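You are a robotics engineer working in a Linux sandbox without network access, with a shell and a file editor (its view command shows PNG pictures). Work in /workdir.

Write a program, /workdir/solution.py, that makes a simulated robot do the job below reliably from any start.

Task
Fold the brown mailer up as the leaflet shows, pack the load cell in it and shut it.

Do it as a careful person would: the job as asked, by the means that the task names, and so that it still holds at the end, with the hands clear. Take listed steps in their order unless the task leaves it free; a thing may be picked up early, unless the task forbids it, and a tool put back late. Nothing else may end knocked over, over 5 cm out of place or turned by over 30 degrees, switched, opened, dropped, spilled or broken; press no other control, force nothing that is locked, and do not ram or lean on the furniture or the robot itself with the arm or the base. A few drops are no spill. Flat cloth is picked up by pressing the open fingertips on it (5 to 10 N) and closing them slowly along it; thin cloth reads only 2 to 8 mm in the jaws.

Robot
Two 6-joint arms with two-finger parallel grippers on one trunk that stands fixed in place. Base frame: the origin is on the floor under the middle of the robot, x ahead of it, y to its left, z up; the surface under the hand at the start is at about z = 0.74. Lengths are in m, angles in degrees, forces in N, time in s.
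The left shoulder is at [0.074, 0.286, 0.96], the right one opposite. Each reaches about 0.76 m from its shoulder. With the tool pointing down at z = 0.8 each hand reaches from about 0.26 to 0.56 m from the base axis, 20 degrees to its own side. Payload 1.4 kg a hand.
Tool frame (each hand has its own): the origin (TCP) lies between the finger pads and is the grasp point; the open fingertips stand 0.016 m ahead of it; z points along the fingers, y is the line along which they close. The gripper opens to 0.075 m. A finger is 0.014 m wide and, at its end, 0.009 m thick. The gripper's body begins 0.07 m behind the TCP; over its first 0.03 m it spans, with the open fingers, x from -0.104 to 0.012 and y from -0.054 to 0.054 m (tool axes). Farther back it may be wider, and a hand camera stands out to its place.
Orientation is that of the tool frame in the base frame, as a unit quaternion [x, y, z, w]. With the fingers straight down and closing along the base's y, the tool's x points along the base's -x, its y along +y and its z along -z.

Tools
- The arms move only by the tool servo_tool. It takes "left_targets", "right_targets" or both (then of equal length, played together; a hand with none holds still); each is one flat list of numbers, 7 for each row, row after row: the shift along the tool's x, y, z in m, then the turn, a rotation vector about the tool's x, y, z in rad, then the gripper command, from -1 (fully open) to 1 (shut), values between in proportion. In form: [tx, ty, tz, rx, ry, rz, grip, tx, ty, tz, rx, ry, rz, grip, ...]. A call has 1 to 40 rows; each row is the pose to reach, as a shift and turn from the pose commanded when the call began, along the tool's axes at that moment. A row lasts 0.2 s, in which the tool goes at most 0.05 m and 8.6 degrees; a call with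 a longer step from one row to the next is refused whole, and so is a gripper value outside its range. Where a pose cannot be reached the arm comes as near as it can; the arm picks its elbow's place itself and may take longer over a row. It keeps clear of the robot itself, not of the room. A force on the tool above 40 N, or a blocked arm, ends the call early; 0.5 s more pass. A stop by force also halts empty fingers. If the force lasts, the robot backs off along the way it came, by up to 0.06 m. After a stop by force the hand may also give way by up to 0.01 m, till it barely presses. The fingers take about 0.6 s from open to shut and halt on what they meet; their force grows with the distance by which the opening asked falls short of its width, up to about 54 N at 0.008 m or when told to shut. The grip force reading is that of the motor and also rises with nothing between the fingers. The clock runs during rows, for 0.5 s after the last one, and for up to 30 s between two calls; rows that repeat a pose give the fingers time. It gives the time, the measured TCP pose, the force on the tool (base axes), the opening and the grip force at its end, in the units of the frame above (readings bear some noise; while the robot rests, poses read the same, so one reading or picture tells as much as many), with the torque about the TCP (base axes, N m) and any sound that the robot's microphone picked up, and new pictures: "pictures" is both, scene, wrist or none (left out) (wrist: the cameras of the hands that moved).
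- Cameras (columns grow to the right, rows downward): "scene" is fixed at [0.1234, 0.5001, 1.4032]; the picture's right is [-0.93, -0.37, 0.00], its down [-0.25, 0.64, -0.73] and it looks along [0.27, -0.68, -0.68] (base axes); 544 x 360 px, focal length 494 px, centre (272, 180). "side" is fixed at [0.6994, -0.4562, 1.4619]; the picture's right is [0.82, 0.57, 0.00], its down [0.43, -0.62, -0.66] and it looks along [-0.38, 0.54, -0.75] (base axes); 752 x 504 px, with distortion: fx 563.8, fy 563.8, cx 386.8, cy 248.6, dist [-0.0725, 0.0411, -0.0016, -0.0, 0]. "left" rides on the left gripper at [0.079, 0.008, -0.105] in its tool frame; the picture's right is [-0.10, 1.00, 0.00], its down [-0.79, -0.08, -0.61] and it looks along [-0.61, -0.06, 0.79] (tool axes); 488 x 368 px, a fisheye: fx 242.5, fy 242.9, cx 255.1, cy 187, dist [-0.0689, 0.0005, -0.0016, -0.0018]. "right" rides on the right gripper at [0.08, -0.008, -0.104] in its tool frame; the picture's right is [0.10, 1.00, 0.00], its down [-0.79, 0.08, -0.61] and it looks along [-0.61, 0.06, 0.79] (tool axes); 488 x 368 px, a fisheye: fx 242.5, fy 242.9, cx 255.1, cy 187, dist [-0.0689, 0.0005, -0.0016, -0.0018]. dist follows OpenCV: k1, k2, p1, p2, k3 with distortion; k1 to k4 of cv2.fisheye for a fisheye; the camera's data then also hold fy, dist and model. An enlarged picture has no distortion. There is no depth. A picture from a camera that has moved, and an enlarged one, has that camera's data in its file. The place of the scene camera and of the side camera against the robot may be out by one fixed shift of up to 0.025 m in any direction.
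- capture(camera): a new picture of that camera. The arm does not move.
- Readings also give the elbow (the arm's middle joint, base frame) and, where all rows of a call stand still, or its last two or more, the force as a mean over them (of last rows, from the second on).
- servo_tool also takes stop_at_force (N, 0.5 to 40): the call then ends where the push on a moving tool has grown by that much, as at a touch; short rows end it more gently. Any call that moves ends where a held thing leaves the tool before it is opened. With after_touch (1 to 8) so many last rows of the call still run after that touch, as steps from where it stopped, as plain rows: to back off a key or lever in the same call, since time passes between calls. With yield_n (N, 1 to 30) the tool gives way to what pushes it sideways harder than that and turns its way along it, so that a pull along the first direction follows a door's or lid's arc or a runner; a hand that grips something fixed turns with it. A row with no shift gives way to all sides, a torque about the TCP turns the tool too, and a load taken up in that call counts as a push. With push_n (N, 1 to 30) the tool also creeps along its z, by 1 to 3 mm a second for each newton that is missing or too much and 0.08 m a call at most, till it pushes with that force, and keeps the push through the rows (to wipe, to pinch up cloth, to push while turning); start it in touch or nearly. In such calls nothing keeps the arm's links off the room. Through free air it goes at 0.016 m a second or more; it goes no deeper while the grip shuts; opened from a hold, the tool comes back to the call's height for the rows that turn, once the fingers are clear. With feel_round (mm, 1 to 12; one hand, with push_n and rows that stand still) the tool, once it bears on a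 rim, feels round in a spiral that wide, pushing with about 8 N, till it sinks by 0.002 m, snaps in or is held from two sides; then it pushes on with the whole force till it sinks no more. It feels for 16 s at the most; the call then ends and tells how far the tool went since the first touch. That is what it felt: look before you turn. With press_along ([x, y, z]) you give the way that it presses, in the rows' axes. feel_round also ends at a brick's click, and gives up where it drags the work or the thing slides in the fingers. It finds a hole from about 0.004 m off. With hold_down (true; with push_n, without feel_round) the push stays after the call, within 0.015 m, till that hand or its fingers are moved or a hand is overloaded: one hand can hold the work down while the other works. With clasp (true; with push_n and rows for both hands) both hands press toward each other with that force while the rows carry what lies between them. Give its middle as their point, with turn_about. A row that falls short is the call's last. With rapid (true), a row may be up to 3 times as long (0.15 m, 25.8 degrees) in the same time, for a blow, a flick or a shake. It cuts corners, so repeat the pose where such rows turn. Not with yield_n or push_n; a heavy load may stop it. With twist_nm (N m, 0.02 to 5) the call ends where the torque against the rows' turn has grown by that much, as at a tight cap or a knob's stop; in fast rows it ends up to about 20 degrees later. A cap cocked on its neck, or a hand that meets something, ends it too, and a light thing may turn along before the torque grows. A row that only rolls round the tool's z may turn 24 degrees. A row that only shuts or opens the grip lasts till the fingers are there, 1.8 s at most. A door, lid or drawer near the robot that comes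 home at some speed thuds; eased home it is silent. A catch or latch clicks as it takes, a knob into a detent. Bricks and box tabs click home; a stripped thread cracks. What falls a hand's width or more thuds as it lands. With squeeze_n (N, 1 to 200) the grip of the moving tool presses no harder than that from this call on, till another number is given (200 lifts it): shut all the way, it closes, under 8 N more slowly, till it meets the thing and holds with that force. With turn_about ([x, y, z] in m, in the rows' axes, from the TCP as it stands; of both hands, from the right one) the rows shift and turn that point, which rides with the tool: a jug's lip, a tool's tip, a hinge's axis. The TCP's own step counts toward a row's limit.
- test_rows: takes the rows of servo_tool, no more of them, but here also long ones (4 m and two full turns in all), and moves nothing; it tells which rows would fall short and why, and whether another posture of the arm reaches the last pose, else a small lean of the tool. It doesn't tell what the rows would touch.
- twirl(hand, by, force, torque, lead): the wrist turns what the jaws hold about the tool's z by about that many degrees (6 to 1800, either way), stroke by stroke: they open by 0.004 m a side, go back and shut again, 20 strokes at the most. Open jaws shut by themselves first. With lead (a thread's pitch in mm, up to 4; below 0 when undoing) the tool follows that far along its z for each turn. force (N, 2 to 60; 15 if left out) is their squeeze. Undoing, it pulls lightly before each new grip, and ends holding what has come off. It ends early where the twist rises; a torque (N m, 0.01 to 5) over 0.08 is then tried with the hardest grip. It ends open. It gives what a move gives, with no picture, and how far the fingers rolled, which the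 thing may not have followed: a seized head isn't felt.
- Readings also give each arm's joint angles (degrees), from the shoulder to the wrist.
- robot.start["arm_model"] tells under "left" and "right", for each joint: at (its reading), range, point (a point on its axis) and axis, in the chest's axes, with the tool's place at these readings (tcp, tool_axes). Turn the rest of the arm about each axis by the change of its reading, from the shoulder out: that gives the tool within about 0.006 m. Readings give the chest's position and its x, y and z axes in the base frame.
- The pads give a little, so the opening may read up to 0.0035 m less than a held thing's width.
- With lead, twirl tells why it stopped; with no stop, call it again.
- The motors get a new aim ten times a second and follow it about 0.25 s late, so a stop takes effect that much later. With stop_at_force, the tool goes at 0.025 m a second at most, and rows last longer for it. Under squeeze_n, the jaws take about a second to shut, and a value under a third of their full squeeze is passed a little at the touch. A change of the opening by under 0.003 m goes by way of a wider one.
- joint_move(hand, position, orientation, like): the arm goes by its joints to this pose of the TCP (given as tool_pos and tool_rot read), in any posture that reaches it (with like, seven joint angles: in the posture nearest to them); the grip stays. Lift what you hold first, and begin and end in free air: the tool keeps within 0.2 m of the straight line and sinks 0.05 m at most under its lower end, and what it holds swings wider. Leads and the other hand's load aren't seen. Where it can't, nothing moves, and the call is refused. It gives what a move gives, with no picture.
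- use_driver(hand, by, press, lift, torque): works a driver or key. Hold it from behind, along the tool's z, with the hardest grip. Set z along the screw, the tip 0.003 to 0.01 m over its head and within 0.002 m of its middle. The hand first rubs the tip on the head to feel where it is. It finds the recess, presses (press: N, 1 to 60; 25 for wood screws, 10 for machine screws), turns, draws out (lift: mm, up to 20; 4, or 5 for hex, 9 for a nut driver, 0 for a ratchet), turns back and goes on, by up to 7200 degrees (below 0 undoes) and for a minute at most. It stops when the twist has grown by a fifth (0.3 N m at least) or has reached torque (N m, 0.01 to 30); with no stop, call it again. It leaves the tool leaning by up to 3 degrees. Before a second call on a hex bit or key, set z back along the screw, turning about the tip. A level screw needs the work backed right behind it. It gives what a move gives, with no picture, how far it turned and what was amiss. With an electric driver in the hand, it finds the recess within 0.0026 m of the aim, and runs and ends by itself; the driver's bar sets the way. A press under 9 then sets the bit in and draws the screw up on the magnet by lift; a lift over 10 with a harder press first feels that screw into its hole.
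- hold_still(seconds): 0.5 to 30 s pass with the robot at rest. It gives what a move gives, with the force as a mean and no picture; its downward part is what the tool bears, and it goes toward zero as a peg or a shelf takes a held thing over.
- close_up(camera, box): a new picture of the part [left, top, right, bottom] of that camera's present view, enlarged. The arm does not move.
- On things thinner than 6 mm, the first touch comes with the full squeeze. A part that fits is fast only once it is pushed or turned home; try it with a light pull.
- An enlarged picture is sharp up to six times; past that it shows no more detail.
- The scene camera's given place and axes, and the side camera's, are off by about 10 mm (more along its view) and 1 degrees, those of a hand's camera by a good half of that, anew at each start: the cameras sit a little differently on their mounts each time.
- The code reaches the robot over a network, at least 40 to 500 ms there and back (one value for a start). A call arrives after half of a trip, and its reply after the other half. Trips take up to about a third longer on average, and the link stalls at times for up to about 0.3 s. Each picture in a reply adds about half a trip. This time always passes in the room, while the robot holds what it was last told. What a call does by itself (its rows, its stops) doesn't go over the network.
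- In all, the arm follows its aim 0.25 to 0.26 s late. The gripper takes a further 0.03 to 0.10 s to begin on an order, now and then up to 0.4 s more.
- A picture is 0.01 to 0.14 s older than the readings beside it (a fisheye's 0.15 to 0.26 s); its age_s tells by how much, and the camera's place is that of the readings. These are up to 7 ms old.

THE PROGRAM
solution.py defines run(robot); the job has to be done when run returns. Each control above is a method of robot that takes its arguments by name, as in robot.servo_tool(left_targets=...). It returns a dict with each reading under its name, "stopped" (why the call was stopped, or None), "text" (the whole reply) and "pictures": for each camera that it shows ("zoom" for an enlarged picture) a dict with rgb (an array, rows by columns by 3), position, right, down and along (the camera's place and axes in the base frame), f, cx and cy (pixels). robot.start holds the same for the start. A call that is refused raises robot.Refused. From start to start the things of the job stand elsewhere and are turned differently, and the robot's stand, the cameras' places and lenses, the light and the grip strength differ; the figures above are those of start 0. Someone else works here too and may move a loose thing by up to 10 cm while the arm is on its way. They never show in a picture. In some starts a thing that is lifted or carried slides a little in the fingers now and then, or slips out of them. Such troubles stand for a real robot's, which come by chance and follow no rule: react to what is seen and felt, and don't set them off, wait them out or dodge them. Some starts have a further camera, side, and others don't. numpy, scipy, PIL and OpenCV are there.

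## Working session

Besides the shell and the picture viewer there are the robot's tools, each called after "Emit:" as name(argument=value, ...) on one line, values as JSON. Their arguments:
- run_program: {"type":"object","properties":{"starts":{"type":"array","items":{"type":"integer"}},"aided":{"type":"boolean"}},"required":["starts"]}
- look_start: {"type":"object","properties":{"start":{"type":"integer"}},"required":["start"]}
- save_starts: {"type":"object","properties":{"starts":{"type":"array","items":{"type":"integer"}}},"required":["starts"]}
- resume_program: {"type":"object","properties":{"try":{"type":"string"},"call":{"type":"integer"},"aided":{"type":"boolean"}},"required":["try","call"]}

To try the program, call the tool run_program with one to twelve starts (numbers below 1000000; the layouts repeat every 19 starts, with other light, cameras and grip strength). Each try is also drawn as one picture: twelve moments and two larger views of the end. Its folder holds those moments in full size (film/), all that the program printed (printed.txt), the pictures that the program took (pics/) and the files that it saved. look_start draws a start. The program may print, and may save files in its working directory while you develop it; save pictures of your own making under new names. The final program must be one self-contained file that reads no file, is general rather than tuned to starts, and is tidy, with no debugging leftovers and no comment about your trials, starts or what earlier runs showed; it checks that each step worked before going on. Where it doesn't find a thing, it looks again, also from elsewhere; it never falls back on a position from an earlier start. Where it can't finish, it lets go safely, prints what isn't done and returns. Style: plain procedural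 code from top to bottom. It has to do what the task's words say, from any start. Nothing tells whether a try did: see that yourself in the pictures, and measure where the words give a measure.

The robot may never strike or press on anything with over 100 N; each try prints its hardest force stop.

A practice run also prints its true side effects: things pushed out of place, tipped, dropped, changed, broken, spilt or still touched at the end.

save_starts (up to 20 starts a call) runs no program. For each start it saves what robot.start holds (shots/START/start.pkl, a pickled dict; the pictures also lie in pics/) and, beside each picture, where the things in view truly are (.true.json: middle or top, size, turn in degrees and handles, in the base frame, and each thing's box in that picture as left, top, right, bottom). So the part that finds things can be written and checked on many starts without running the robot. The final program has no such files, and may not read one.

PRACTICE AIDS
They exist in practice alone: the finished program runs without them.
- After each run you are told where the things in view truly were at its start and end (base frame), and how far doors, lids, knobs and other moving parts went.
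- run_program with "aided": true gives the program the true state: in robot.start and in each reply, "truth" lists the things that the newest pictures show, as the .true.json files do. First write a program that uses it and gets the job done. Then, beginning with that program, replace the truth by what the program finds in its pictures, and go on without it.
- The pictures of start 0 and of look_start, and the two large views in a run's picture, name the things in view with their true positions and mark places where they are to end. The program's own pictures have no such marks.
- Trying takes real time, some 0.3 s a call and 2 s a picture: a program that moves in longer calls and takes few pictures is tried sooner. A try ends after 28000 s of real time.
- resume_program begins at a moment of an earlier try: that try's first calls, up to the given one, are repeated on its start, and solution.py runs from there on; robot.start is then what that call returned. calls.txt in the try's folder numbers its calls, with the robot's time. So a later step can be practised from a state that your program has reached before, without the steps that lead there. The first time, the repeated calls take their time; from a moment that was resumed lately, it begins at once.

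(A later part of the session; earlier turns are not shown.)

```bash
cd /workdir; sed -n 640,1010p src/p4.py
```

```text
def close_side(hand):
    """Roll a side wall over and seat its tab; if that is not heard to click, every later look checks the wall."""
    S['clicked'] = False
    misses = S['unheard'].pop(hand, 0)
    try:
        tuck_side(hand)
        if S['angles']['back'] > 80:
            seat_tab(hand)
        if not S['clicked']:
            seat_with_lid_drawn(hand)
        leave_side(hand)
    finally:
        expect(4, **side_state(hand, LOCKED if S['clicked'] else SPRUNG))
        if not S['clicked']:
            S['unheard'][hand] = misses + 1
    look(hand, 5)


def close_sides():
    """Lock the left side wall, then the right one, and either again if it is found sprung open."""
    for _ in range(8):
        hand = open_side()
        if hand:
            hold_front(OTHER[hand], -83 if side_is_locked(OTHER[hand]) else -80)
            look(hand, 5)
            if hand == open_side():
                close_side(hand)
        if not open_side():
            for hand in HANDS:
                let_go(hand)
            park('left')
            look('right')
        if not open_side():
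            S['unheard'].clear()
            return
    raise Trouble(f'the {open_side()} inner wall does not lock')


# ---------------------------------------------------------------- packing

def cell_is_packed():
    look('right')
    look_for_cell('right')
    x, y, _ = apply(inv(S['mailer']), [*S['cell'], TABLE])
    return abs(x) < 45 and abs(y) < 22


def pack_cell():
    """Stand the cell in the middle of the tray."""
    if not cell_is_packed():
        route = apply(S['mailer'], [(165, -10, 20), (135, -10, 72), (0, -4, 72), (0, 4, 55), (0, 4, CARD)])
        carry_cell('right', route - TABLE * Z, planar(S['mailer'])[2] + np.array([-90, -75, -60, -45, -30]))
        if not cell_is_packed():
            raise Trouble('the load cell is not in the tray')


# ---------------------------------------------------------------- the lid

FLAP_X = 6                          # where along the tuck flap the left hand works
LID_TILT = 28                       # the lid's lean at which it makes an upright vee with the bent flap
VEE_GAP = 30                        # bends the flap enough to pass the front wall, yet leaves it its spring
SPRUNG_LIDS = ({'lid': 52, 'flap': 55}, {'lid': 55, 'flap': 0})


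def lid_swing():
    """How far the lid has come from lying flat behind the tray; 180 is shut."""
    return S['angles']['back'] + S['angles']['lid']


def wing_spot(angles):
    """Where along the lid a hand works on a wing: farther out, as the lid comes down over the side wall."""
    return np.interp(angles['back'] + angles['lid'], [105, 140], [135, 151])


def curl_key(name, angles, along, turn, radius, angle, gap, off=0):
    """The leading finger behind a wing or the flap that is bent this far, and the way to push it on."""
    point, out, fold = crease(name, angles, along)
    way = cos(angle) * fold - sin(angle) * out
    place = point + radius * (cos(angle) * out + sin(angle) * fold) - (CARD / 2 + off) * way
    return vary(key(place, turn, tip(turn, way, gap, fold), gap), way=way)


def clamp_key(hand, angles, gap=0, depth=12, off=-CARD):
    """Fingers astride the lid and its doubled wing, the rear one that far behind the lid."""
    turn = wing_turn(hand, angles)
    point, out, fold = crease('wing' + TAG[hand], angles, wing_spot(angles))
    return key(point - depth * out - (CARD / 2 + off) * fold, turn,
               (0, -np.sign(turn[:, 1] @ fold) * gap / 2, END[2]), gap)


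def fold_wing(hand, squeeze, steady):
    """Curl a wing right over, and squeeze it flat on the lid."""
    s, name, angles = SIDE[hand], 'wing' + TAG[hand], dict(S['angles'])
    turn, along, rest = wing_turn(hand, angles), wing_spot(angles), np.clip(angles[name], 0, 90)

    def at(angle, off=0):
        gap = np.interp(angle, [15, 70, 130], [0, 44, 38])
        return curl_key(name, angles, along, turn, np.interp(along, [135, 151], [31, 25]), angle, gap, off)

    travel(hand, vary(at(rest, 14), (s * 55, 0, 50)))
    move(hand, vary(at(rest, 14), (s * 30, 0, 5)), at(rest, 14), step=15, hold=1)
    expect(30, **{name: 90})
    keys = [at(angle) for angle in range(10, 131, 20) if angle > rest]
    if press_through(hand, keys, (2, 3.2, 4.2, 5.2, 6.2), steady) > 15:
        expect(40, **{name: 40})
        raise Trouble(f'the {hand} wing did not bend')
    move_both({hand: vary(clamp_key(hand, angles, 20, 30, 0), push=-2 * s * X), OTHER[hand]: steady}, step=8, hold=1)
    settle(hand, clamp_key(hand, angles, 13), X, step=6)
    move(hand, clamp_key(hand, angles), hold=2, squeeze_n=squeeze)
    if not 1.5 < opening(hand) < 9:
        expect(40, **{name: 50})
        raise Trouble(f'the {hand} wing did not fold')
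    expect(3, **{name: 170})


def leave_wing(hand):
    """Open the fingers where they are, let the doubled wing spring out of them, and draw them away."""
    clamp = clamp_key(hand, S['angles'])
    error = fingertips(hand, clamp['point']) - clamp['place']
    clamp, clear = vary(clamp, error), vary(clamp_key(hand, S['angles'], 52, off=4), error)
    move(hand, clamp, step=10, hold=1)
    move(hand, vary(clamp, gap=12), hold=1, squeeze_n=200)
    move(hand, clear, step=4, hold=1)
    expect(20, **{'wing' + TAG[hand]: 97})
    move(hand, vary(clear, SIDE[hand] * 70 * X), step=12)
    move(hand, vary(clear, (SIDE[hand] * 90, 0, 70)))


def turn_lid(back, lid):
    """Bring the lid to these angles with the right hand, which clamps it; gives the key that holds it there."""
    stages = np.linspace((S['angles']['back'], S['angles']['lid']), (back, lid), 5)
    keys = [vary(clamp_key('right', {'back': back, 'lid': lid}), push=-2 * Z) for back, lid in stages]
    clamp = vary(keys[-1], push=Y / 2 - 7 * Z)
    expect(8, back=back, lid=lid)
    move('right', *keys[1:], clamp, step=8, turn=4, hold=1)
    return clamp


def fold_right_wing():
    """Fold this wing and keep hold of it, while the left hand steadies the lid, or else the left wall."""
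    if S['angles']['wingR'] > 130:
        expect(20, wingR=100)
    park('right')
    look('left')
    by_lid = S['angles']['wingL'] < 70
    if by_lid:
        steady = lid_key('left', S['angles'], force=5)
        grip_lid('left')
    else:
        steady = key((-73.5, -20, 50.5), side_turn('left', 35, 15), push=-10 * Z)
        travel('left', backed(steady, 50, 30))
        move('left', backed(steady, 15), eased(steady), step=12)
    move('left', steady, step=10)
    look('right', 5)
    fold_wing('right', 50, steady)
    clamp = turn_lid(min(S['angles']['back'], 88), min(S['angles']['lid'], 5))
    if by_lid:
        leave_lid('left', steady)
    else:
        move('left', eased(steady), backed(steady, 50, 30), step=15)
    return clamp


def fold_left_wing(steady):
    look('left', 5)
    if S['angles']['wingL'] < 75:
        fold_wing('left', 15, steady)
        leave_wing('left')
        look('left', 5)
    if S['angles']['wingL'] < 75:
        raise Trouble('the left wing does not stay in')


def flap_turn(forwards):
    return rx(forwards) @ lean(180, 180, 30)


def rear_tip(turn, gap):
    """The lowest corner on the inside of the finger that is farther from the robot."""
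    return tip(turn, -Z) * X + [0, np.sign(turn[1, 1]) * gap / 2, END[2]]


def lid_top_key(lid, forwards, gap, force, back=90):
    """The rear finger on the lid and the front one beyond the flap's crease, the hand bearing down."""
    turn = flap_turn(forwards)
    place, _ = on_panel('lid', FLAP_X, 152, {'back': back, 'lid': lid})
    return key(place, turn, rear_tip(turn, gap), gap, -force * Z)


def height_over(k):
    return fingertips('left', k['point'])[2] - k['place'][2]


def fold_flap():
    """Curl the flap over while the right hand holds the lid, and pinch the two so that it cannot spring back."""
    clamp = turn_lid(90, LID_TILT)
    look('left', 5)
    angles = dict(S['angles'])

    def at(angle, off=0):
        turn, gap = flap_turn(np.interp(angle, [0, 90], [20, 0])), np.interp(angle, [0, 55], [0, 48])
        return curl_key('flap', angles, FLAP_X, turn, 34, angle, gap, off)

    rest = max(angles['flap'], -15)
    pinch = lid_top_key(angles['lid'], 0, VEE_GAP, 3.5, angles['back'])
    travel('left', vary(at(rest, 14), (0, 5, 65)))
    expect(30, flap=55)
    for last in (101, 107, 113):
        move('left', at(rest, 14), step=15, hold=1)
        keys = [at(angle) for angle in (8, 22, 38, 55, 72, 88, last) if angle > min(rest, 95)]
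        forces = (2, 4) * int(rest < 30) + (5.5, 6.5, 7.5, 8.5)
        if press_through('left', keys, forces, clamp) > 10:
            raise Trouble('the tuck flap did not bend')
        play({'left': [(S['aim']['left'], VEE_GAP)] * 3}, squeeze_n=30)
        move_both({'left': pinch, 'right': clamp}, step=8, hold=1)
        if height_over(pinch) < 3.5:
            break
        rest = 54
    else:
        raise Trouble('the tuck flap slips out of the fingers')
    if height_over(pinch) > 0.3:
        move('left', vary(pinch, gap=VEE_GAP - 3.3), hold=1)


def tuck_flap_in():
    """Swing the lid down, the hand turning with it, till the flap is behind the front wall; then let the flap go."""
    expect(8, front=82, back=90)
    for gap in S['gap']['left'] - np.array([0, 4.5]):
        keys = [lid_top_key(lid, lid - LID_TILT, gap, 3.5) for lid in (38, 48, 58, 69)]
        move('left', *keys, step=6, turn=3, hold=1)
        if height_over(keys[-1]) < 7:
            break
        move('left', *keys[2::-1], step=6, turn=3, hold=1)
    else:
        move('left', vary(keys[0], gap=60), eased(keys[0], 30 * Z, gap=60), step=8, squeeze_n=200)
        expect(20, lid=35, flap=60)
        raise Trouble('the tuck flap catches on the front wall')
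    expect(14, lid=92, flap=86)
    suspect(*SPRUNG_LIDS)
    for force in (4.5, 6, 8):
        if height_over(keys[-1]) > 3:
            move('left', vary(keys[-1], push=-force * Z), hold=1)
    move('left', lid_top_key(71, 26, 36, 4), lid_top_key(72, 14, 46, 4), lid_top_key(74, 0, 60, 4),
         step=8, turn=4, hold=1, squeeze_n=200)


def astride_key(spot, slack, push=(0, 0, 0)):
    """The rear finger on the shut lid at (x, y, lean), the other one so far before the upright front wall."""
    x, y, forwards = spot
    turn, gap = flap_turn(forwards), (y + 45.4) / cos(forwards) + slack
    return key((x, y, 48.5), turn, rear_tip(turn, gap), gap, push)


def draw_front_in(spot):
    """With one finger holding the lid down, draw the front wall upright with the other; then let go."""
    move('left', astride_key(spot, 23, -8 * Z), step=8, turn=4, hold=1)
    for slack in (8, 2, -2, -6):
        move('left', astride_key(spot, slack, (0, 2, -8)), hold=1, squeeze_n=14)
    wait(5)
    move('left', astride_key(spot, 18, -6 * Z), hold=1, squeeze_n=200)
    k = astride_key(spot, 18)
    move('left', k, vary(k, 20 * Z), vary(k, (-30, 0, 75)), step=10)
    expect(8, front=86)
    look('left')


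def shut_lid():
    """Fold the wings and the flap, swing the lid down so that they enter the tray, and press it home."""
    if lid_swing() > 120:
        look('left')
    if lid_swing() < 155:
        fold_left_wing(fold_right_wing())
        fold_flap()
        leave_wing('right')
        park('right')
        tuck_flap_in()
    else:
        travel('left', vary(lid_top_key(74, 0, 60, 0), 50 * Z))
        expect(14, lid=92)
        suspect(*SPRUNG_LIDS)
    move('left', *[lid_top_key(lid, 0, 60, force) for lid, force in ((82, 4), (90, 5), (90, 10))], step=6, hold=3)
    draw_front_in((FLAP_X, -15, 26))
    if lid_swing() < 172:
        raise Trouble('the lid does not stay shut')


def square_front():
    """Where the front wall still leans out, draw it in again beside its notch; the lid has to stay shut."""
    look('left')
    for _ in range(2):
        if S['angles']['front'] < 84 and lid_swing() > 172:
            k = astride_key((-28, 2, 12), 23)
            travel('left', vary(k, 70 * Z))
            move('left', vary(k, 25 * Z), hold=1)
            move('left', k, step=8)
            suspect(*SPRUNG_LIDS)
            draw_front_in((-28, 2, 12))
    if lid_swing() < 172:
        shut_lid()


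# ---------------------------------------------------------------- the job

STEPS = (
    ('find the blank', survey),
    ('calibrate the arms', calibrate),
    ('set the load cell aside', set_cell_aside),
    ('raise the front wall', raise_front_wall),
    ('raise the back wall', raise_back_wall),
    ('turn the mailer to face the robot', carry_to_bench),
    ('fold the left ears in', lambda: fold_ears('left')),
    ('fold the right ears in', lambda: fold_ears('right')),
    ('raise the right side wall', raise_right_side),
    ('roll the side walls over', close_sides),
    ('pack the load cell', pack_cell),
    ('shut the lid', shut_lid),
    ('square the front wall', square_front))


def begin(robot):
    pictures = robot.start['pictures']
    S.clear()
    S.update(robot=robot, reply=robot.start, clicked=False, unheard={}, holds={}, adrift=set())
    S.update(mailer=None, angles=dict.fromkeys(PANELS, 0), unsure={}, maybe=())
    S['aim'] = {hand: reading(hand) for hand in HANDS}
    S['gap'] = {hand: opening(hand) for hand in HANDS}
    S['offsets'] = {hand: np.zeros(6) for hand in HANDS}
    S['gains'] = {hand: white_balance(pictures[hand]) for hand in HANDS}
    S['mounts'] = S['stated mounts'] = {hand: inv(reading(hand)) @ stated_camera(pictures[hand]) for hand in HANDS}


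def attempt(name, step):
    for _ in range(6):
        try:
            step()
            return True
        except Trouble as trouble:
            print(f'Trying to {name}: {trouble}.')
            stand_back()
    return False


def run(robot):
    begin(robot)
    for index, (name, step) in enumerate(STEPS):
        if not attempt(name, step):
            print('Not done: ' + '; '.join(name for name, _ in STEPS[index:]) + '.')
            return
    stand_back()
    print('The mailer is folded, packed and shut.')
```

```bash
cd /workdir; sed -n 1,295p src/p4.py
```

```text
# ---------------------------------------------------------------- making room

def outline_on_table(frame):
    places, _, owners = COARSE_RIM
    points = place_points(placed_panels(frame, S['angles']), places, owners)
    return points[points[:, 2] < TABLE + 70, :2]


def kept_clear(frame):
    """The nearest pose at which the mailer lies on the table, clear of the leaflet, the tape and the cell."""
    area, frame = S['area'], frame.copy()
    for _ in range(40):
        outline = outline_on_table(frame)
        push = np.array([min(area['far'] - 15 - outline[:, 0].max(), 0),
                         max(area['tape'] - 20 - outline[:, 1].min(), 0)], float)
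        push += [max(area['near'] + 70 - frame[0, 3], 0), min(area['left'] - 70 - frame[1, 3], 0)]
        push += unit(frame[:2, 3] - S['cell']) * max(55 - norm(outline - S['cell'], axis=1).min(), 0)
        if norm(push) < 1:
            break
        frame[:2, 3] += unit(push) * min(norm(push), 10)
    return frame


def cell_key(place, turn, gap, load=0):
    return key(place, turn, (0, 0, 2), gap, load * Z, FLOOR_PLAN)


def cell_turns(hand, end, headings):
    """The hand's turns for picking the cell up and for setting it down: alike in lean, so that it stays level."""
    start = np.r_[S['cell'], 23]

    def room(place, turn):
        keys = [cell_key(place + up * Z, turn, 66) for up in (0, 50, 100)]
        return min(15, room_for(hand, keys), *[room_by_card(k) + 12 for k in keys[1:]])

    def option(place, choices, by):
        return max(((room(place, turn), turn) for turn in (lean(a, a, by) for a in choices)), key=lambda pair: pair[0])

    around = towards_shoulder(hand, start) + np.array([0, 25, -25, 50, -50, 80, -80])
    plans = [(option(start, around, by), option(end, headings, by)) for by in (38, 45, 30, 22, 52, 15, 5)]
    (_, pick), (_, drop) = max(plans, key=lambda plan: min(plan[0][0], plan[1][0]))
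    return pick, drop


def pick_cell(hand, end, headings):
    """Grip the cell, after a last look from just above it; gives that key and the turn for setting it down."""
    for _ in range(4):
        pick, drop = cell_turns(hand, end, headings)
        k = cell_key([*S['cell'], 23], pick, 75)
        travel(hand, vary(k, 100 * Z), squeeze_n=200)
        move(hand, vary(k, 62 * Z), hold=2)
        if cell_seen_near(glance(hand), S['cell'], 14, least=0.5):
            k = cell_key([*S['cell'], 23], pick, 75)
            move(hand, vary(k, 35 * Z), k, step=12, hold=1)
            move(hand, vary(k, gap=0), hold=2, squeeze_n=30)
            if 46 < opening(hand) < 66:
                return vary(k, gap=0), drop
            move(hand, k, hold=2, squeeze_n=200)
        move(hand, vary(k, 100 * Z))
        look_for_cell(hand)
    raise Trouble('the load cell was missed')


def carry_cell(hand, route, headings):
    """Take the cell along these places of its foot; at the last one, the hand leans to one of the headings."""
    route = np.array(route) + 23 * Z
    k, drop = pick_cell(hand, route[-1], headings)
    k, down = vary(k, push=CELL_WEIGHT * Z), cell_key(route[-1], drop, 0, CELL_WEIGHT)
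    swing = spin_of(drop @ k['turn'].T)
    crossing = [vary(k, u * (route[0] - k['place']) + (1 - u) * 20 * Z, turn=spin(u * swing) @ k['turn'])
                for u in np.linspace(0, 1, 6)]
    entering = [vary(down, place=place) for place in route[1:-1]] + [vary(down, 12 * Z)]
    for keys in (crossing, entering, [down, eased(down)]):
        move(hand, *keys, step=20 if keys is crossing else 12, hold=1)
        S['cell'] = apply(tool_pose(hand), down['point'])[:2]
        if opening(hand) < 46:
            raise Trouble('the load cell slipped out')
    down = eased(down, gap=min(opening(hand) + 12, 75))
    move(hand, down, hold=1, squeeze_n=200)
    move(hand, backed(down, 24, 25), backed(down, 24, 80), step=15)


def set_cell_aside():
    """Stand the cell in the far corner by the tape, unless it is out of the way already."""
    park('left')
    look_for_cell('right')
    area, (x, y) = S['area'], S['cell']
    corner = np.array([min(area['far'] - 55, 600), area['tape']])
    if x < corner[0] - 25 or y > corner[1] + 25:
        outline = outline_on_table(S['mailer'])
        spots = [corner + shift for shift in ((0, 0), (0, -20), (-20, -20), (0, -40), (-30, -40))]
        spot = max(spots, key=lambda spot: min(norm(outline - spot, axis=1).min(), 45))
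        carry_cell('right', [(*spot, 20), (*spot, 0)], towards_shoulder('right', spot) + np.array([0, 25, -25]))
        look_for_cell('right')
    park('right')


# ---------------------------------------------------------------- the front wall

def heel_key(stance, y, by, gap, push=(0, 0, 0), span=None):
    """The rear finger on the card at y, and the hand rolled back about it."""
    x, camera, aside = stance
    turn = lean(camera, 90, by) @ ry(aside)
    point = (-7 * np.sign(aside), np.sign(turn[1, 1]) * ((span or gap) / 2 + 7.5), END[2])
    return key((x, y, CARD), turn, point, gap, push)


def lever_plan(frame):
    """The room to lever the front wall up, with the best hand and its stance: place, camera's side and lean."""
    def room(hand, stance):
        keys = [heel_key(stance, y, by, 62, -20 * Z) for y, by in ((-30, -3), (-44, 28), (-17, 28))]
        keys = [vary(k, frame=frame) for k in keys + [eased(keys[0], 70 * Z)]]
        return min(room_for(hand, keys), 30) - (abs(stance[0]) + abs(stance[2])) / 15

    stances = product((15, -15, 45, -45), (0, 180), (0, 15, -15, 28, -28))
    return max((room(*plan), plan) for plan in product(HANDS, stances))


def slide_within_reach():
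    """Drag the flat blank with the closed fingertips to where its front wall can be worked; gives the hand."""
    start = S['mailer']
    frames = [kept_clear(pose([x, y, 0]) @ start) for x in range(-120, 121, 40) for y in range(-120, 121, 60)]
    goal = max(frames, key=lambda frame: lever_plan(frame)[0] - norm(frame[:3, 3] - start[:3, 3]) / 25)
    way = (inv(start) @ goal)[:3, 3]

    def stroke(hand, camera, by):
        home = towards_shoulder(hand, start[:3, 3]) - planar(start)[2]
        turn = lean(home + camera, home, by)
        k = key((0, 35, CARD), turn, tip(turn, -Z), push=-5 * Z)
        return eased(k, 70 * Z), k, vary(k, way)

    plan = max(product(HANDS, (0, 60, -60, 100, -100), (10, -10, 25)),
               key=lambda plan: min(room_for(plan[0], stroke(*plan)), 25))
    hand, (above, first, last) = plan[0], stroke(*plan)
    park(OTHER[hand])
    travel(hand, above)
    move(hand, eased(first, 8 * Z))
    move(hand, eased(first), first, step=8, hold=1)
    press_through(hand, [vary(last, way=unit(way))], (1.5, 2.5, 3.5, 4.5, 5.5))
    here = vary(last, place=fingertips(hand, last['point']) * [1, 1, 0] + CARD * Z)
    move(hand, here, eased(here), eased(here, 70 * Z), step=20)
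    S['mailer'] = start @ pose(here['place'] - first['place'])
    look(hand, 25)
    return hand


def wedge_edge(hand, stance, gaps):
    """Squeeze the flat front wall's edge against a finger on its crease, and roll back to lift it."""
    k = vary(heel_key(stance, -48, -3.2 if abs(stance[2]) < 20 else -4.6, 62, span=23), -0.9 * Z)
    travel(hand, vary(k, 60 * Z))
    move(hand, vary(k, 8 * Z), hold=1)
    move(hand, k, vary(k, push=-22 * Z), step=8, hold=1)
    move(hand, vary(k, push=-22 * Z, gap=gaps[0]), hold=1, squeeze_n=20)
    front_tip = [k['point'][0], -np.sign(k['point'][1]) * opening(hand) / 2, END[2]]
    edge = fingertips(hand, front_tip)[1]
    keys = [heel_key(stance, edge + max(gap, 42) + 7.5, by, gap, (0, 1, by / 9 - 22), max(gap, 42))
            for by, gap in zip((0, 4, 9, 15, 22, 28, 34), gaps[1:] + gaps[-1:] * 3)]
    expect(12, front=15)
    suspect({'front': 0})
    keys = keys[:5] + [k for k in keys[5:] if leeway(hand, k) > 9]
    move(hand, *keys, hold=1)
    k = vary(keys[-1], push=-4 * Z, gap=opening(hand) + 12)
    move(hand, k, eased(k, (0, -4, 10)))
    move(hand, *[eased(heel_key(stance, k['place'][1] + y, by, k['gap'], span=42), z * Z)
                 for y, z, by in ((-4, 40, 20), (10, 70, 8))], squeeze_n=200)


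def lever_wall(hand, stance):
    """With one finger on the base and the other pressed on the raised edge, roll back as far as the arm can."""
    def edge(angle):
        return on_panel('front', 0, -92.4, {'front': angle})[0] - CARD * Z

    _, y, height = edge(S['angles']['front'])
    heel, keys = y + 73, []
    for angle in np.arange(S['angles']['front'], 113, 6):
        _, y, z = edge(angle) - heel * Y
        span = np.sqrt(y * y + z * z - height ** 2) - 7.5
        by = azimuth([-y, z]) - azimuth([span + 7.5, height])
        k = heel_key(stance, heel, by, span - 8, (0, 2, -15), span)
        if by > 42 or by > 15 and leeway(hand, k) < 6:
            break
        keys.append(k)
        bent, rolled = angle, by
    k = heel_key(stance, heel, 0, 75, -15 * Z)
    travel(hand, eased(k, 75 * Z))
    move(hand, eased(k, 45 * Z), hold=1)
    move(hand, eased(k, 7 * Z), step=12)
    move(hand, eased(k), k, step=8)
    expect(16, front=0.5 * bent)
    move(hand, vary(keys[0], gap=keys[-1]['gap']), hold=1, squeeze_n=10)
    move(hand, *[vary(k, gap=keys[-1]['gap']) for k in keys[1:]], hold=2)
    move(hand, heel_key(stance, heel, rolled, min(opening(hand) + 8, 75), -12 * Z), hold=1)
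    k = heel_key(stance, heel, rolled, 75, -4 * Z)
    move(hand, k, eased(k, 4 * Z), step=10)
    move(hand, *[eased(heel_key(stance, heel, by, 75), shift)
                 for by, shift in ((rolled / 2, (0, -4, 35)), (0, 80 * Z))], squeeze_n=200)


def lies_at(goal, within):
    error = planar(goal) - planar(S['mailer'])
    return norm(error[:2]) < within and abs(wrap(error[2])) < within / 3


def found_unmoved(hand):
    """Look with this hand, the other one out of the way; whether the mailer lies where it was thought to."""
    before = S['mailer']
    park(OTHER[hand])
    look(hand)
    return lies_at(before, 12)


def raise_front_wall(least=42):
    """Lever the front wall up until it stays steep enough to be pinched from above."""
    wedges = [(50, 47, 44, 41, 39), (46, 46, 42, 39, 39), (44, 44, 44, 40, 40)]
    looker, wanted = None, 12
    for _ in range(16):
        if looker and S['angles']['front'] > least:
            return
        room, (hand, stance) = lever_plan(S['mailer'])
        fresh, looker = looker == hand, hand
        if not fresh and not found_unmoved(hand):
            continue
        if room < wanted:
            looker, wanted = slide_within_reach(), wanted - 6
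        elif S['angles']['front'] < 8:
            wedge_edge(hand, stance, wedges[0])
            wedges.append(wedges.pop(0))
            look(hand)
        elif S['angles']['front'] <= least:
            lever_wall(hand, stance)
            look(hand)
    raise Trouble('the front wall does not come up')


# ---------------------------------------------------------------- holding the mailer by its front wall

def wall_key(grasp, angle, gap=0, force=0, facing=None):
    """Fingers astride the front wall at (x, y) of the blank, tilted along it; facing turns the hand alone."""
    x, y, tilt, side = grasp
    frame = panel_frames({'front': angle if facing is None else facing})['front']
    along, across = frame[:3, :3] @ rz(90 + tilt)[:, 0], side * frame[:3, 2]
    return key(on_panel('front', x, y, {'front': angle}, -CARD / 2)[0],
               np.stack([np.cross(across, along), across, along], 1), END, gap, -force * Z)


def grip_wall(hand, grasp, facing):
    now = S['angles']['front']
    k = wall_key(grasp, now, 30 + 0.5 * max(facing - now - 15, 0), facing=facing)
    travel(hand, backed(k, 50, 50))
    move(hand, backed(k, 30, 10), hold=1)
    move(hand, k, step=8, hold=1)
    pinch_shut(hand, k, 'front wall')


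def carry_plan(goal):
    """The hand and grasp that take the mailer farthest towards the goal, and the keys of that way."""
    start, now = planar(S['mailer']), S['angles']['front']
    change = planar(goal) - start
    short = wrap(change[2])
    grasps = [(x, -66, 0, side) for x in (22, -22) for side in (1, -1)]
    grasps += [(s * x, y, s * tilt, -s) for x, y, tilt in ((28, -72, 25), (31, -80, 45)) for s in (1, -1)]
    best = (-np.inf, None)
    for turn in [short] + [short - 360 * np.sign(short)] * int(abs(short) > 140):
        frames = [kept_clear(on_table(*start + u * np.r_[change[:2], turn])) for u in np.linspace(0, 1, 13)]
        for hand, grasp in product(HANDS, grasps):
            facings = [a for a in now + np.array([10, 20, 30, 40]) if room_for(
                hand, [backed(wall_key(grasp, now, 40, facing=a), *off) for off in ((0, 0), (50, 50))]) > 8]
            keys = []
            for frame in frames if facings else []:
                options = (vary(wall_key(grasp, a, force=1), frame=frame) for a in (88, 78, 98, 68))
                k = next((k for k in options if room_for(hand, [k, backed(k, 60)]) > 8), None)
                if k is None:
                    break
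                keys.append(k)
            if keys:
                left = (13 - len(keys)) / 12
                score = -(abs(turn) + norm(change[:2])) * left - 0.1 * (abs(grasp[2]) + facings[0] + abs(turn))
                if score > best[0]:
                    best = (score, (hand, grasp, facings[0], keys))
    return best[1]


def carry_to(goal):
    """Slide the mailer to this pose by its front wall, taking a new grip where a wrist runs out of turn."""
    looker, goal = None, kept_clear(goal)
    for _ in range(8):
        if lies_at(goal, 22):
            return
        plan = carry_plan(goal)
        if plan is None:
            if S['angles']['back'] > 45 or S['angles']['front'] > 60:
                raise Trouble('no hand reaches the front wall')
            raise_front_wall(S['angles']['front'] + 4)
            looker = None
            continue
```

```bash
cd /workdir; grep -n "PANELS" -A32 src/p1.py | sed -n 1,75p; cat mk.py; cat tr.sh; ls runs | tail -30
```

```text
243:    for index, (_, _, _, outline) in enumerate(PANELS.values()):
244-        outline = np.c_[outline, np.zeros(len(outline))]
245-        for a, b in zip(outline, np.roll(outline, -1, 0)):
246-            count = max(1, int(norm(b - a) / spacing))
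247-            places += [a + (b - a) * (i + 0.5) / count for i in range(count)]
248-            steps += [(b - a) / count] * count
249-            owners += [index] * count
250-    return np.array(places), np.array(steps), np.array(owners)
251-
252-
253:PANELS = lay_out_panels()
254-FINE_RIM, COARSE_RIM = rim_points(4), rim_points(10)
255-STENCIL_ORIGIN = np.array([200, 150])
256-STENCILS = np.array([cv2.fillPoly(np.zeros((800, 800), np.uint8),
257-                                  [np.int32((outline + STENCIL_ORIGIN) * 16)], 1, shift=3)
258:                     for _, _, _, outline in PANELS.values()])
259-
260-
261-def panel_frames(angles):
262-    """For each panel, the pose that takes it from the flat blank to its place at these crease angles."""
263-    frames = {'base': pose([0, 0, CARD / 2])}
264:    for name, (parent, point, axis, _) in PANELS.items():
265-        if parent:
266-            turn = spin(axis * angles.get(name, 0))
267-            frames[name] = frames[parent] @ pose(point - turn @ point, turn)
268-    return frames
269-
270-
271-def placed_panels(frame, angles):
272-    return frame @ np.array(list(panel_frames(angles).values()))
273-
274-
275-def place_points(frames, points, owners):
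276-    return np.einsum('nij,nj->ni', frames[owners, :3, :3], points) + frames[owners, :3, 3]
277-
278-
279-def first_hit(frames, points, faces):
280-    """Where rays from the origin first meet card; 1 is at the given points, infinity is nowhere."""
281-    back = inv(frames)
282-    eye, rays = back[:, :3, 3], points @ back[:, :3, :3].transpose(0, 2, 1)
283-    nearest = np.full(len(points), np.inf)
284-    for face in faces:
285-        along = (face - eye[:, 2:]) / np.where(abs(rays[..., 2]) < 1e-6, 1e-6, rays[..., 2])
286-        spot = np.clip((eye[:, None, :2] + along[..., None] * rays[..., :2] + STENCIL_ORIGIN) * 2 + 0.5, 0, 799)
287-        column, row = spot.astype(int).transpose(2, 0, 1)
288-        met = (STENCILS[np.arange(len(frames))[:, None], row, column] > 0) & (along > 0)
289-        nearest = np.minimum(nearest, np.where(met, along, np.inf).min(0))
290-    return nearest
291-
292-
# mk.py [clean] [until=N] [from=RUN:STEP] [extra=file]
import sys,pickle,base64,glob
s=''.join(open(f'/workdir/src/p{i}.py').read() for i in (1,2,3,4));a=dict((x.split('=')+[1])[:2] for x in sys.argv[1:])
if 'clean' not in a:
    s+=open('/workdir/src/harness.py').read()
    if 'until' in a: s=s.replace('UNTIL = None','UNTIL = '+a['until'])
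    if 'trace' in a: s=s.replace('TRACE = []','TRACE = %r'%[int(x) if x.isdigit() else x for x in a['trace'].split(',')])
    if 'budget' in a: s=s.replace('BUDGET = 190','BUDGET = '+a['budget'])
    if 'once' in a: s=s.replace('TRIES = 3','TRIES = 1')
    if 'cam' in a: s=s.replace("CAM = 'scene'",'CAM = %r'%a['cam'])
    if 'from' in a:
        M=[]
        for f in a['from'].split(','):
            r,k=f.split(':');d=glob.glob('/workdir/runs/%03d_start%s'%(int(r.split('.')[0]),(r.split('.')+['*'])[1]))[0];m=pickle.load(open(d+'/marks.pkl','rb'))[int(k)];M.append(m);print('resume',d.split('/')[-1],'call',m[1])
        s=s.replace('STATE = None','STATE = %r'%base64.b64encode(pickle.dumps(M)).decode())
    if 'extra' in a: s+=open(a['extra']).read()
compile(s,'solution.py','exec');open('/workdir/solution.py','w').write(s)
#!/bin/bash
# tr.sh RUNDIR names... : trace lines with only these angles
d=$(ls -d runs/$1* | tail -1); shift
python3 - "$d" "$@" <<'P'
import sys,re
for l in open(sys.argv[1]+'/out.txt'):
    p=l.rstrip().split('|')
    if len(p)==3:
        a=dict(x.split('=') for x in p[1].split());print(re.sub(' +',' ',p[0]),*[f'{n}={a.get(n,"-")}' for n in sys.argv[2:]],re.sub(' +',' ',p[2]))
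    else: print(l.rstrip()[:170].replace('the commanded pose is now the measured one',''))
P
088_start28
088_start29
088_start31
089_start30
089_start32
089_start33
089_start34
089_start35
089_start36
089_start37
089_start38
089_start39
089_start41
089_start44
089_start47
090_start49
090_start51
090_start53
091_start57
091_start58
091_start59
091_start60
091_start61
091_start62
091_start63
091_start64
091_start65
091_start66
091_start67
091_start71
```

```bash
cd /workdir; sed -n 205,240p src/p1.py; cat src/harness.py; ./tr.sh 089_start30 front back outerL topL innerL frontearL backearL | sed -n '/raise the right side/,/pack the load/p' | cut -c1-200 | head -80
```

```text
def mirror(outline):
    return [(-x, y) for x, y in outline[::-1]]


def lay_out_panels():
    """Each panel of the flat blank: its parent, a point and the axis of its crease, and its outline."""
    middle = {
        'base': (None, 0, 1, [(73.2, -44), (73.2, 44)]),
        'front': ('base', -44, -1, [(0.1, -81.5), (5.4, -83), (9.4, -86.9), (10.9, -92.4), (70.2, -92.4),
                                    (70.2, -44)]),
        'back': ('base', 44, 1, [(70.2, 44), (70.2, 93.2)]),
        'lid': ('back', 93.2, 1, [(62.3, 93.2), (62.3, 177.6)]),
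        'flap': ('lid', 177.6, 1, [(57.2, 177.6), (57.2, 199), (55.6, 207), (51, 213.8), (44.3, 218.4),
                                   (36.2, 220)])}
    paired = {
        'outer': ('base', 73.2, [(73.2, -44), (79, -45.4), (122.3, -45.4), (122.3, 45.4), (79, 45.4),
                                 (73.2, 44)]),
        'top': ('outer', 122.3, [(122.3, -41.2), (129.2, -41.2), (129.2, 41.2), (122.3, 41.2)]),
        'inner': ('top', 129.2, [(129.2, -41.2), (175.7, -38.4), (175.7, -10), (178.7, -8), (178.7, 8),
                                 (175.7, 10), (175.7, 38.4), (129.2, 41.2)]),
        'frontear': ('front', 70.2, [(70.2, -90.2), (84.5, -89.5), (109.6, -75), (109.6, -50.5), (106, -47),
                                     (70.2, -47)]),
        'backear': ('back', 70.2, [(70.2, 47), (106, 47), (109.6, 50.5), (109.6, 75.5), (84.5, 90),
                                   (70.2, 90.8)]),
        'wing': ('lid', 62.3, [(62.3, 95.8), (69, 97), (76, 101), (83, 107), (89.5, 113.5), (96, 122),
                               (101.8, 131.5), (101.8, 157), (62.3, 170.5)])}
    panels = {name: (parent, np.array([0, y, 0]), np.array([way, 0, 0]), np.array(half + mirror(half)))
              for name, (parent, y, way, half) in middle.items()}
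    for (name, (parent, x, outline)), hand in product(paired.items(), HANDS):
        s, tag = SIDE[hand], TAG[hand]
        panels[name + tag] = (parent if parent in middle else parent + tag, np.array([s * x, 0, 0]),
                              np.array([0, -s, 0]), np.array(outline if s > 0 else mirror(outline)))
    return panels


def rim_points(spacing):


# ================================================================ development harness
import pickle, base64, copy, traceback, time, os
np.set_printoptions(suppress=True, linewidth=200, precision=1)
STATE = None
UNTIL = None
BUDGET = 190
TRACE = []
CAM = 'scene'
TXT = open('out.txt', 'a')
LOG, MARKS, LOOKS, TRUTH, N = [], {}, [], {}, [-1]
def say(*a): TXT.write(' '.join(map(str, a)) + '\n'); TXT.flush()
def print_(*a): say('>>', N[0], *a)
def tang():
    out = {}
    for n, t in TRUTH.items():
        if 'now' in t and n.startswith('brown'):
            w = n.split()[2:]; s = {'left': 'L', 'right': 'R'}.get(w[0], ''); k = ' '.join(w[1:] if s else w)
            out[{'front wall': 'front', 'back wall': 'back', 'lid': 'lid', 'tuck flap': 'flap', 'outer wall': 'outer', 'wall top': 'top', 'inner wall': 'inner', 'front ear': 'frontear', 'back ear': 'backear', 'lid wing': 'wing'}[k] + s] = t['now']
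    return out
def tpose():
    t = TRUTH.get('brown mailer')
    return None if t is None else np.array([t['centre'][0] * 1000, t['centre'][1] * 1000, t['yaw']])
def small(r):
    r = {k: v for k, v in r.items() if k not in ('arm_model', 'text')}
    r['pictures'] = {c: {**p, 'rgb': cv2.imencode('.png', p['rgb'])[1].tobytes()} for c, p in (r.get('pictures') or {}).items()}
    return r
def state(): return copy.deepcopy({k: (v if k != 'reply' else {a: b for a, b in v.items() if a not in ('pictures', 'arm_model')}) for k, v in S.items() if k != 'robot'})
class Spy:
    def __init__(s, robot): s.r = robot; s.Refused = robot.Refused; s.start = robot.start
    def __getattr__(s, name):
        def call(**k):
            stack = [f.name for f in traceback.extract_stack()[:-1] if f.name not in ('play', 'move', 'run', 'attempt', 'travel', 'move_both', '<module>', '<lambda>', 'look_', 'wrapped') and f.filename == __file__ ][-3:]
            try: r = getattr(s.r, name)(**k)
            except s.Refused as e: say('   refused', name, stack, e); raise
            N[0] += 1
            if MARKS and N[0] - MARKS[max(MARKS)][1] > BUDGET: raise RuntimeError('budget')
            if r.get('truth'): TRUTH.clear()
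            for t in r.get('truth') or []: TRUTH[t['name']] = t
            LOG.append((N[0], stack, small(r), dict(S['aim']), {k: S.get(k) for k in ('mailer', 'offsets')}))
            for a, b in r.items():
                if not a.startswith(('left_', 'right_', 'chest', 'text', 'clock', 'truth', 'pictures', 'stopped in', 'stops so')) and b and 'joints allow' not in a or 'leant' in a:
                    say('  !', N[0], stack[-1:], a[:60], str(b)[:110])
            return r
        return call
def draw(view, rgb, frame, angles):
    im = (255 * (rgb[..., ::-1] / 255.) ** .75).astype(np.uint8).copy()
    F = placed_panels(inv(camera_pose(view)) @ frame, angles); P = place_points(F, FINE_RIM[0], FINE_RIM[2])
    for u in project(view['lens'], P[first_hit(F, P, [0]) > .97]) * 16: cv2.circle(im, tuple(np.int32(u).tolist()), 10, (0, 0, 255), -1, cv2.LINE_AA, 4)
    return im
_look, _fine, _cell, _cal = look, fine_fit, look_for_cell, solve_calibration
SHARE = []
_mv = make_view
def make_view(hand, picture): return {**_mv(hand, picture), 'rgb': picture['rgb']}
def fine_fit(*a, **k):
    out = _fine(*a, **k); SHARE.append(out[2]); return out
def look(hand, slack=10):
    before = state(); SHARE.clear(); n0 = N[0]
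    try: view = _look(hand, slack)
    finally: LOOKS.append((n0 + 1, hand, slack, before, copy.deepcopy(TRUTH)))
    T, t = tang(), tpose(); A = S['angles']
    d = '' if t is None else planar(S['mailer']) - t
    if t is not None: d[2] = wrap(d[2])
    names = [n for n in A if n in before['unsure'] or abs(A[n] - T.get(n, A[n])) > 14 or n in ('front', 'back') and A[n]]
    say(f'  {N[0]} look {hand[0]}', np.round(planar(S['mailer'])).astype(int), d, ' '.join(f"{n}={A[n]:.0f}/{T.get(n, -99):.0f}" for n in names), 'q', *['%.2f' % s for s in SHARE])
    cv2.imwrite(f'look{N[0]:03d}.jpg', draw(view, view['rgb'], S['mailer'], A))
    return view
def look_for_cell(*a, **k):
    _cell(*a, **k)
_near, _disc = cell_seen_near, find_disc
DISC = [0]
def find_disc(*a):
    out = _disc(*a); DISC[0] = out; return out
def cell_seen_near(view, place, *a, **k):
    ok = _near(view, place, *a, **k); t = TRUTH.get('load cell')
    say(f'  {N[0]} disc', ok, DISC[0][0] - place, '%.2f' % DISC[0][1], '' if t is None else DISC[0][0] - np.array(t['centre'][:2]) * 1000); return ok
def solve_calibration(s):
    out = _cal(s); say('  cal', len(s), 'worst %.1f' % out[3], *out[1].values(), 'q', min(SHARE)); return out
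_play = play
def play(paths, *a, **k):
    st = [f for f in traceback.extract_stack() if f.filename == __file__]
    out = _play(paths, *a, **k)
    names = [f.name for f in st]
    hit = [f for f in st if f.name in TRACE or f.lineno in TRACE]
    if hit and names.count('play') == 1 and 'travel' not in names and 'look' not in names:
        TRUTH.clear(); r = S['robot'].capture(camera=CAM); t = TRUTH.get('brown mailer', {})
        cv2.imwrite(f'tr{N[0]:03d}.jpg', r['pictures'][CAM]['rgb'][..., ::-1])
        say(f'    {N[0]} {hit[-1].name}:{hit[-1].lineno}', *[f'{h[0]}{np.round(fingertips(h)).astype(int)} g{opening(h):.1f}' for h in paths], '|', *[f'{n}={v:.0f}' for n, v in tang().items() if abs(v) > 2], '|', np.int32(np.array(t.get('centre', [0])) * 1000), t.get('yaw'), t.get('tilt'))
    return out
TRIES = 3
def attempt(name, step, _a=attempt):
    if TRIES > 1: return _a(name, step)
    try: step(); return True
    except Trouble as e: say('>>', N[0], e)
def run(robot):
    global print
    print = print_
    os.makedirs('.', exist_ok=True)
    spy = Spy(robot); first = 0
    if STATE and robot.start['clock'] > 0:
        st, N[0], first, T = min(pickle.loads(base64.b64decode(STATE)), key=lambda m: abs(m[0]['reply']['clock'] - robot.start['clock'])); S.update({'clicked': False, 'maybe': (), 'adrift': set(), **st}); S['robot'] = spy; TRUTH.update(T)
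    else:
        for t in robot.start.get('truth') or []: TRUTH[t['name']] = t
        begin(spy); LOG.append((-1, [], small(robot.start), dict(S['aim']))); N[0] = 0
    try:
        for index, (name, step) in list(enumerate(STEPS))[first:]:
            MARKS[index] = (state(), N[0], index, copy.deepcopy(TRUTH))
            if index == UNTIL: break
            say('==', index, name, 'call', N[0], 't', S['reply']['clock'], {k: int(v) for k, v in S['area'].items()} if index == 2 else '')
            if not attempt(name, step): say('FAILED', index); break
        else: stand_back(); say('DONE t', S['reply']['clock'])
    except Exception:
        say('CRASH', '\n'.join(l for l in traceback.format_exc().split('\n')[-7:]))
    finally:
        pickle.dump(LOG, open('log.pkl', 'wb')); pickle.dump(MARKS, open('marks.pkl', 'wb')); pickle.dump(LOOKS, open('looks.pkl', 'wb'))
== 8 raise the right side wall call 205 t 448.8
  209 look r [425  66 -89] [18.2 -5.4 -2.3] front=88/90 back=70/69 q 0.80 0.95
  219 look r [428  68 -89] [16.6 -5.5 -1.6] front=89/89 back=71/69 outerR=43/-99 q 0.86
== 9 roll the side walls over call 219 t 475.8
  221 look r [427  67 -89] [16.2 -5.5 -1.6] front=89/89 back=71/69 q 0.86
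  231 look l [428  70 -88] [15.7 -4.4 -1.3] front=90/89 back=70/69 q 0.84
 234 tuck_side:1613 l[-203 -3 14] g0.0  front=89 back=69 outerL=- topL=- innerL=- frontearL=74 backearL=-  [412 74 742] -87.0 0
 236 tuck_side:1613 r[ 42 -42 49] g2.2  front=86 back=69 outerL=- topL=- innerL=- frontearL=74 backearL=-  [413 76 758] -86.0 12
 238 tuck_side:1613 l[-160 -3 13] g0.0  front=86 back=69 outerL=- topL=- innerL=- frontearL=74 backearL=84  [413 76 758] -87.0 12
 240 tuck_side:1613 r[ 35 -44 39] g2.2 l[-160 -11 18] g0.0  front=89 back=69 outerL=18 topL=8 innerL=7 frontearL=74 backearL=84  [413 75 742] -87.0 0
 242 tuck_side:1613 l[-94 -5 79] g0.0  front=88 back=69 outerL=75 topL=8 innerL=6 frontearL=87 backearL=84  [414 75 742] -87.0 0
 244 tuck_side:1613 l[-61 4 21] g49.6  front=88 back=69 outerL=90 topL=95 innerL=28 frontearL=89 backearL=89  [415 74 742] -87.0 0
 246 tuck_side:1616 l[-59 0 14] g37.7  front=89 back=68 outerL=88 topL=94 innerL=51 frontearL=89 backearL=89  [415 74 741] -87.0 0
  ! 247 ['tuck_side'] stopped stopped in row 4 (left hand): the held thing left the tool; 
 251 tuck_side:1617 l[-68 0 14] g12.8  front=89 back=68 outerL=89 topL=72 innerL=102 frontearL=89 backearL=89  [415 73 741] -87.0 0
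  257 look r [432  70 -89] [16.1 -4.9 -2.3] front=64/63 back=71/68 outerL=88/89 topL=82/72 innerL=102/104 q 0.83
  ! 265 ['seat_tab'] heard click
  274 look l [430  70 -88] [15.9 -3.9 -1.3] front=62/-99 back=89/-99 outerL=90/89 topL=80/80 innerL=100/99 q 0.91
  277 look l [430  71 -88] [16.  -3.  -1.1] front=62/62 back=89/87 q 0.89
  285 look r [438  68 -89] [16.5 -5.1 -1. ] front=87/88 back=88/87 q 0.94
 288 tuck_side:1613 r[157 -7 40] g0.0  front=88 back=87 outerL=90 topL=80 innerL=99 frontearL=89 backearL=89  [422 73 741] -88.0 0
 290 tuck_side:1613 r[93 -8 81] g0.0  front=88 back=87 outerL=90 topL=80 innerL=99 frontearL=89 backearL=89  [422 73 741] -88.0 0
 292 tuck_side:1613 r[65 3 20] g49.7  front=88 back=87 outerL=90 topL=80 innerL=99 frontearL=89 backearL=89  [422 73 741] -88.0 0
 294 tuck_side:1616 r[58 -5 14] g37.9  front=88 back=87 outerL=90 topL=80 innerL=99 frontearL=89 backearL=89  [422 73 741] -88.0 0
  ! 295 ['tuck_side'] stopped stopped in row 4 (right hand): the held thing left the tool; 
 299 tuck_side:1617 r[70 -1 16] g12.6  front=88 back=87 outerL=90 topL=80 innerL=99 frontearL=89 backearL=89  [422 74 741] -87.0 0
   (forced miss)
  304 look r [438  69 -89] [16.3 -5.4 -1.6] front=86/88 back=87/87 outerR=51/-99 topR=48/-99 innerR=63/61 q 0.95 0.86 0.95 0.92 0.80 0.76
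  306 look r [439  68 -89] [16.8 -5.6 -1.6] front=84/88 back=87/87 q 0.95 0.86 0.95 0.93 0.82 0.75
 309 gather_side:1602 r[ 74 -19 41] g72.2  front=88 back=87 outerL=90 topL=80 innerL=99 frontearL=89 backearL=89  [422 74 741] -87.0 0
 311 gather_side:1603 r[ 54 -16 39] g72.3  front=88 back=87 outerL=90 topL=80 innerL=99 frontearL=89 backearL=89  [422 74 741] -87.0 0
 313 tuck_side:1616 r[54 -8 26] g41.7  front=92 back=89 outerL=90 topL=80 innerL=99 frontearL=89 backearL=89  [430 80 745] -85.0 4
 315 tuck_side:1617 r[53 -9 25] g41.5  front=92 back=92 outerL=90 topL=80 innerL=99 frontearL=89 backearL=89  [428 79 745] -86.0 3
>> 316 Trying to roll the side walls over: the right inner wall did not come down.
  327 look l [447  87 -92] [15.8 -3.1 -1.7] front=85/83 back=91/92 outerR=47/-99 topR=49/-99 innerR=64/72 q 0.83 0.80 0.83 0.82 0.72 0.84
  335 look r [429  63 -90] [17. -5. -1.] front=84/88 back=92/92 q 0.91 0.70 0.90 0.93 0.79 0.72
 338 gather_side:1602 r[ 77 -18 42] g72.0  front=88 back=- outerL=90 topL=80 innerL=99 frontearL=89 backearL=89  [413 68 741] -89.0 0
 340 gather_side:1603 r[ 54 -17 38] g72.1  front=88 back=91 outerL=90 topL=80 innerL=99 frontearL=89 backearL=89  [413 68 741] -89.0 0
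 342 tuck_side:1616 r[ 59 -11 20] g44.5  front=91 back=92 outerL=90 topL=80 innerL=99 frontearL=89 backearL=89  [425 74 749] -89.0 9
 344 tuck_side:1617 r[58 -8 26] g44.9  front=91 back=92 outerL=90 topL=80 innerL=99 frontearL=89 backearL=89  [425 74 752] -89.0 9
>> 345 Trying to roll the side walls over: the right inner wall did not come down.
  356 look l [442  76 -94] [15.5 -4.2 -0.7] front=80/83 back=93/-99 outerR=100/-99 topR=77/-99 innerR=95/-99 q 0.90 0.91 0.91 0.90 0.81 0.81
  363 look r [444  71 -95] [16.3 -7.4 -2.1] front=86/88 back=93/92 topR=41/13 innerR=56/72 q 0.93 0.91 0.97 0.96 0.89 0.77
 366 gather_side:1602 r[ 74 -18 42] g71.6  front=89 back=- outerL=90 topL=80 innerL=99 frontearL=89 backearL=89  [428 78 741] -93.0 0
 368 gather_side:1603 r[ 53 -17 39] g71.7  front=89 back=92 outerL=90 topL=80 innerL=99 frontearL=89 backearL=89  [428 78 741] -93.0 0
 370 tuck_side:1616 r[ 58 -11 20] g45.0  front=90 back=91 outerL=90 topL=80 innerL=99 frontearL=89 backearL=89  [439 82 749] -94.0 8
 372 tuck_side:1617 r[ 56 -10 27] g45.0  front=90 back=91 outerL=90 topL=80 innerL=99 frontearL=89 backearL=89  [439 82 752] -95.0 8
>> 373 Trying to roll the side walls over: the right inner wall did not come down.
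  384 look l [ 460   84 -100] [15.6 -4.7 -1.3] front=88/84 back=93/91 outerR=56/-99 topR=60/-99 innerR=15/72 q 0.83 0.70 0.82 0.83 0.73 0.71
  392 look r [428  64 -90] [17.1 -5.1 -1.3] front=89/88 back=93/91 innerR=10/72 q 0.94 0.70 0.91 0.94 0.78 0.72
 395 tuck_side:1613 r[109 2 79] g0.0  front=88 back=- outerL=90 topL=80 innerL=99 frontearL=89 backearL=89  [412 69 741] -89.0 0
 397 tuck_side:1613 r[92 -7 83] g0.0  front=88 back=- outerL=90 topL=80 innerL=99 frontearL=89 backearL=89  [412 69 741] -89.0 0
 399 tuck_side:1613 r[61 18 55] g48.7  front=89 back=- outerL=90 topL=80 innerL=99 frontearL=89 backearL=89  [420 80 741] -85.0 0
 401 tuck_side:1616 r[61 5 19] g37.8  front=89 back=91 outerL=90 topL=80 innerL=99 frontearL=89 backearL=89  [419 78 741] -86.0 0
 403 tuck_side:1617 r[66 5 22] g13.3  front=89 back=91 outerL=90 topL=80 innerL=99 frontearL=89 backearL=89  [419 77 741] -87.0 0
>> 404 Trying to roll the side walls over: the right inner wall did not come down.
  415 look l [423  63 -96] [15.3 -4.  -0.7] front=79/81 back=92/91 outerR=103/-99 topR=78/-99 innerR=99/-99 q 0.81 0.92 0.81 0.85 0.86 0.83
  423 look r [429  53 -97] [ 15.2 -10.8  -1.2] front=88/88 back=93/91 q 0.73 0.82 0.87 0.82 0.75 0.77
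 426 gather_side:1602 r[ 88 -19 34] g71.8  front=88 back=- outerL=90 topL=80 innerL=99 frontearL=89 backearL=89  [414 64 741] -96.0 0
 428 gather_side:1603 r[ 57 -15 35] g71.9  front=88 back=91 outerL=90 topL=80 innerL=99 frontearL=89 backearL=89  [415 65 741] -95.0 0
 430 tuck_side:1616 r[ 55 -12 22] g45.0  front=91 back=- outerL=90 topL=80 innerL=99 frontearL=89 backearL=89  [427 69 750] -96.0 10
 432 tuck_side:1617 r[ 53 -10 27] g45.0  front=92 back=92 outerL=90 topL=80 innerL=99 frontearL=89 backearL=89  [427 69 752] -97.0 10
>> 433 Trying to roll the side walls over: the right inner wall did not come down.
FAILED 9
```

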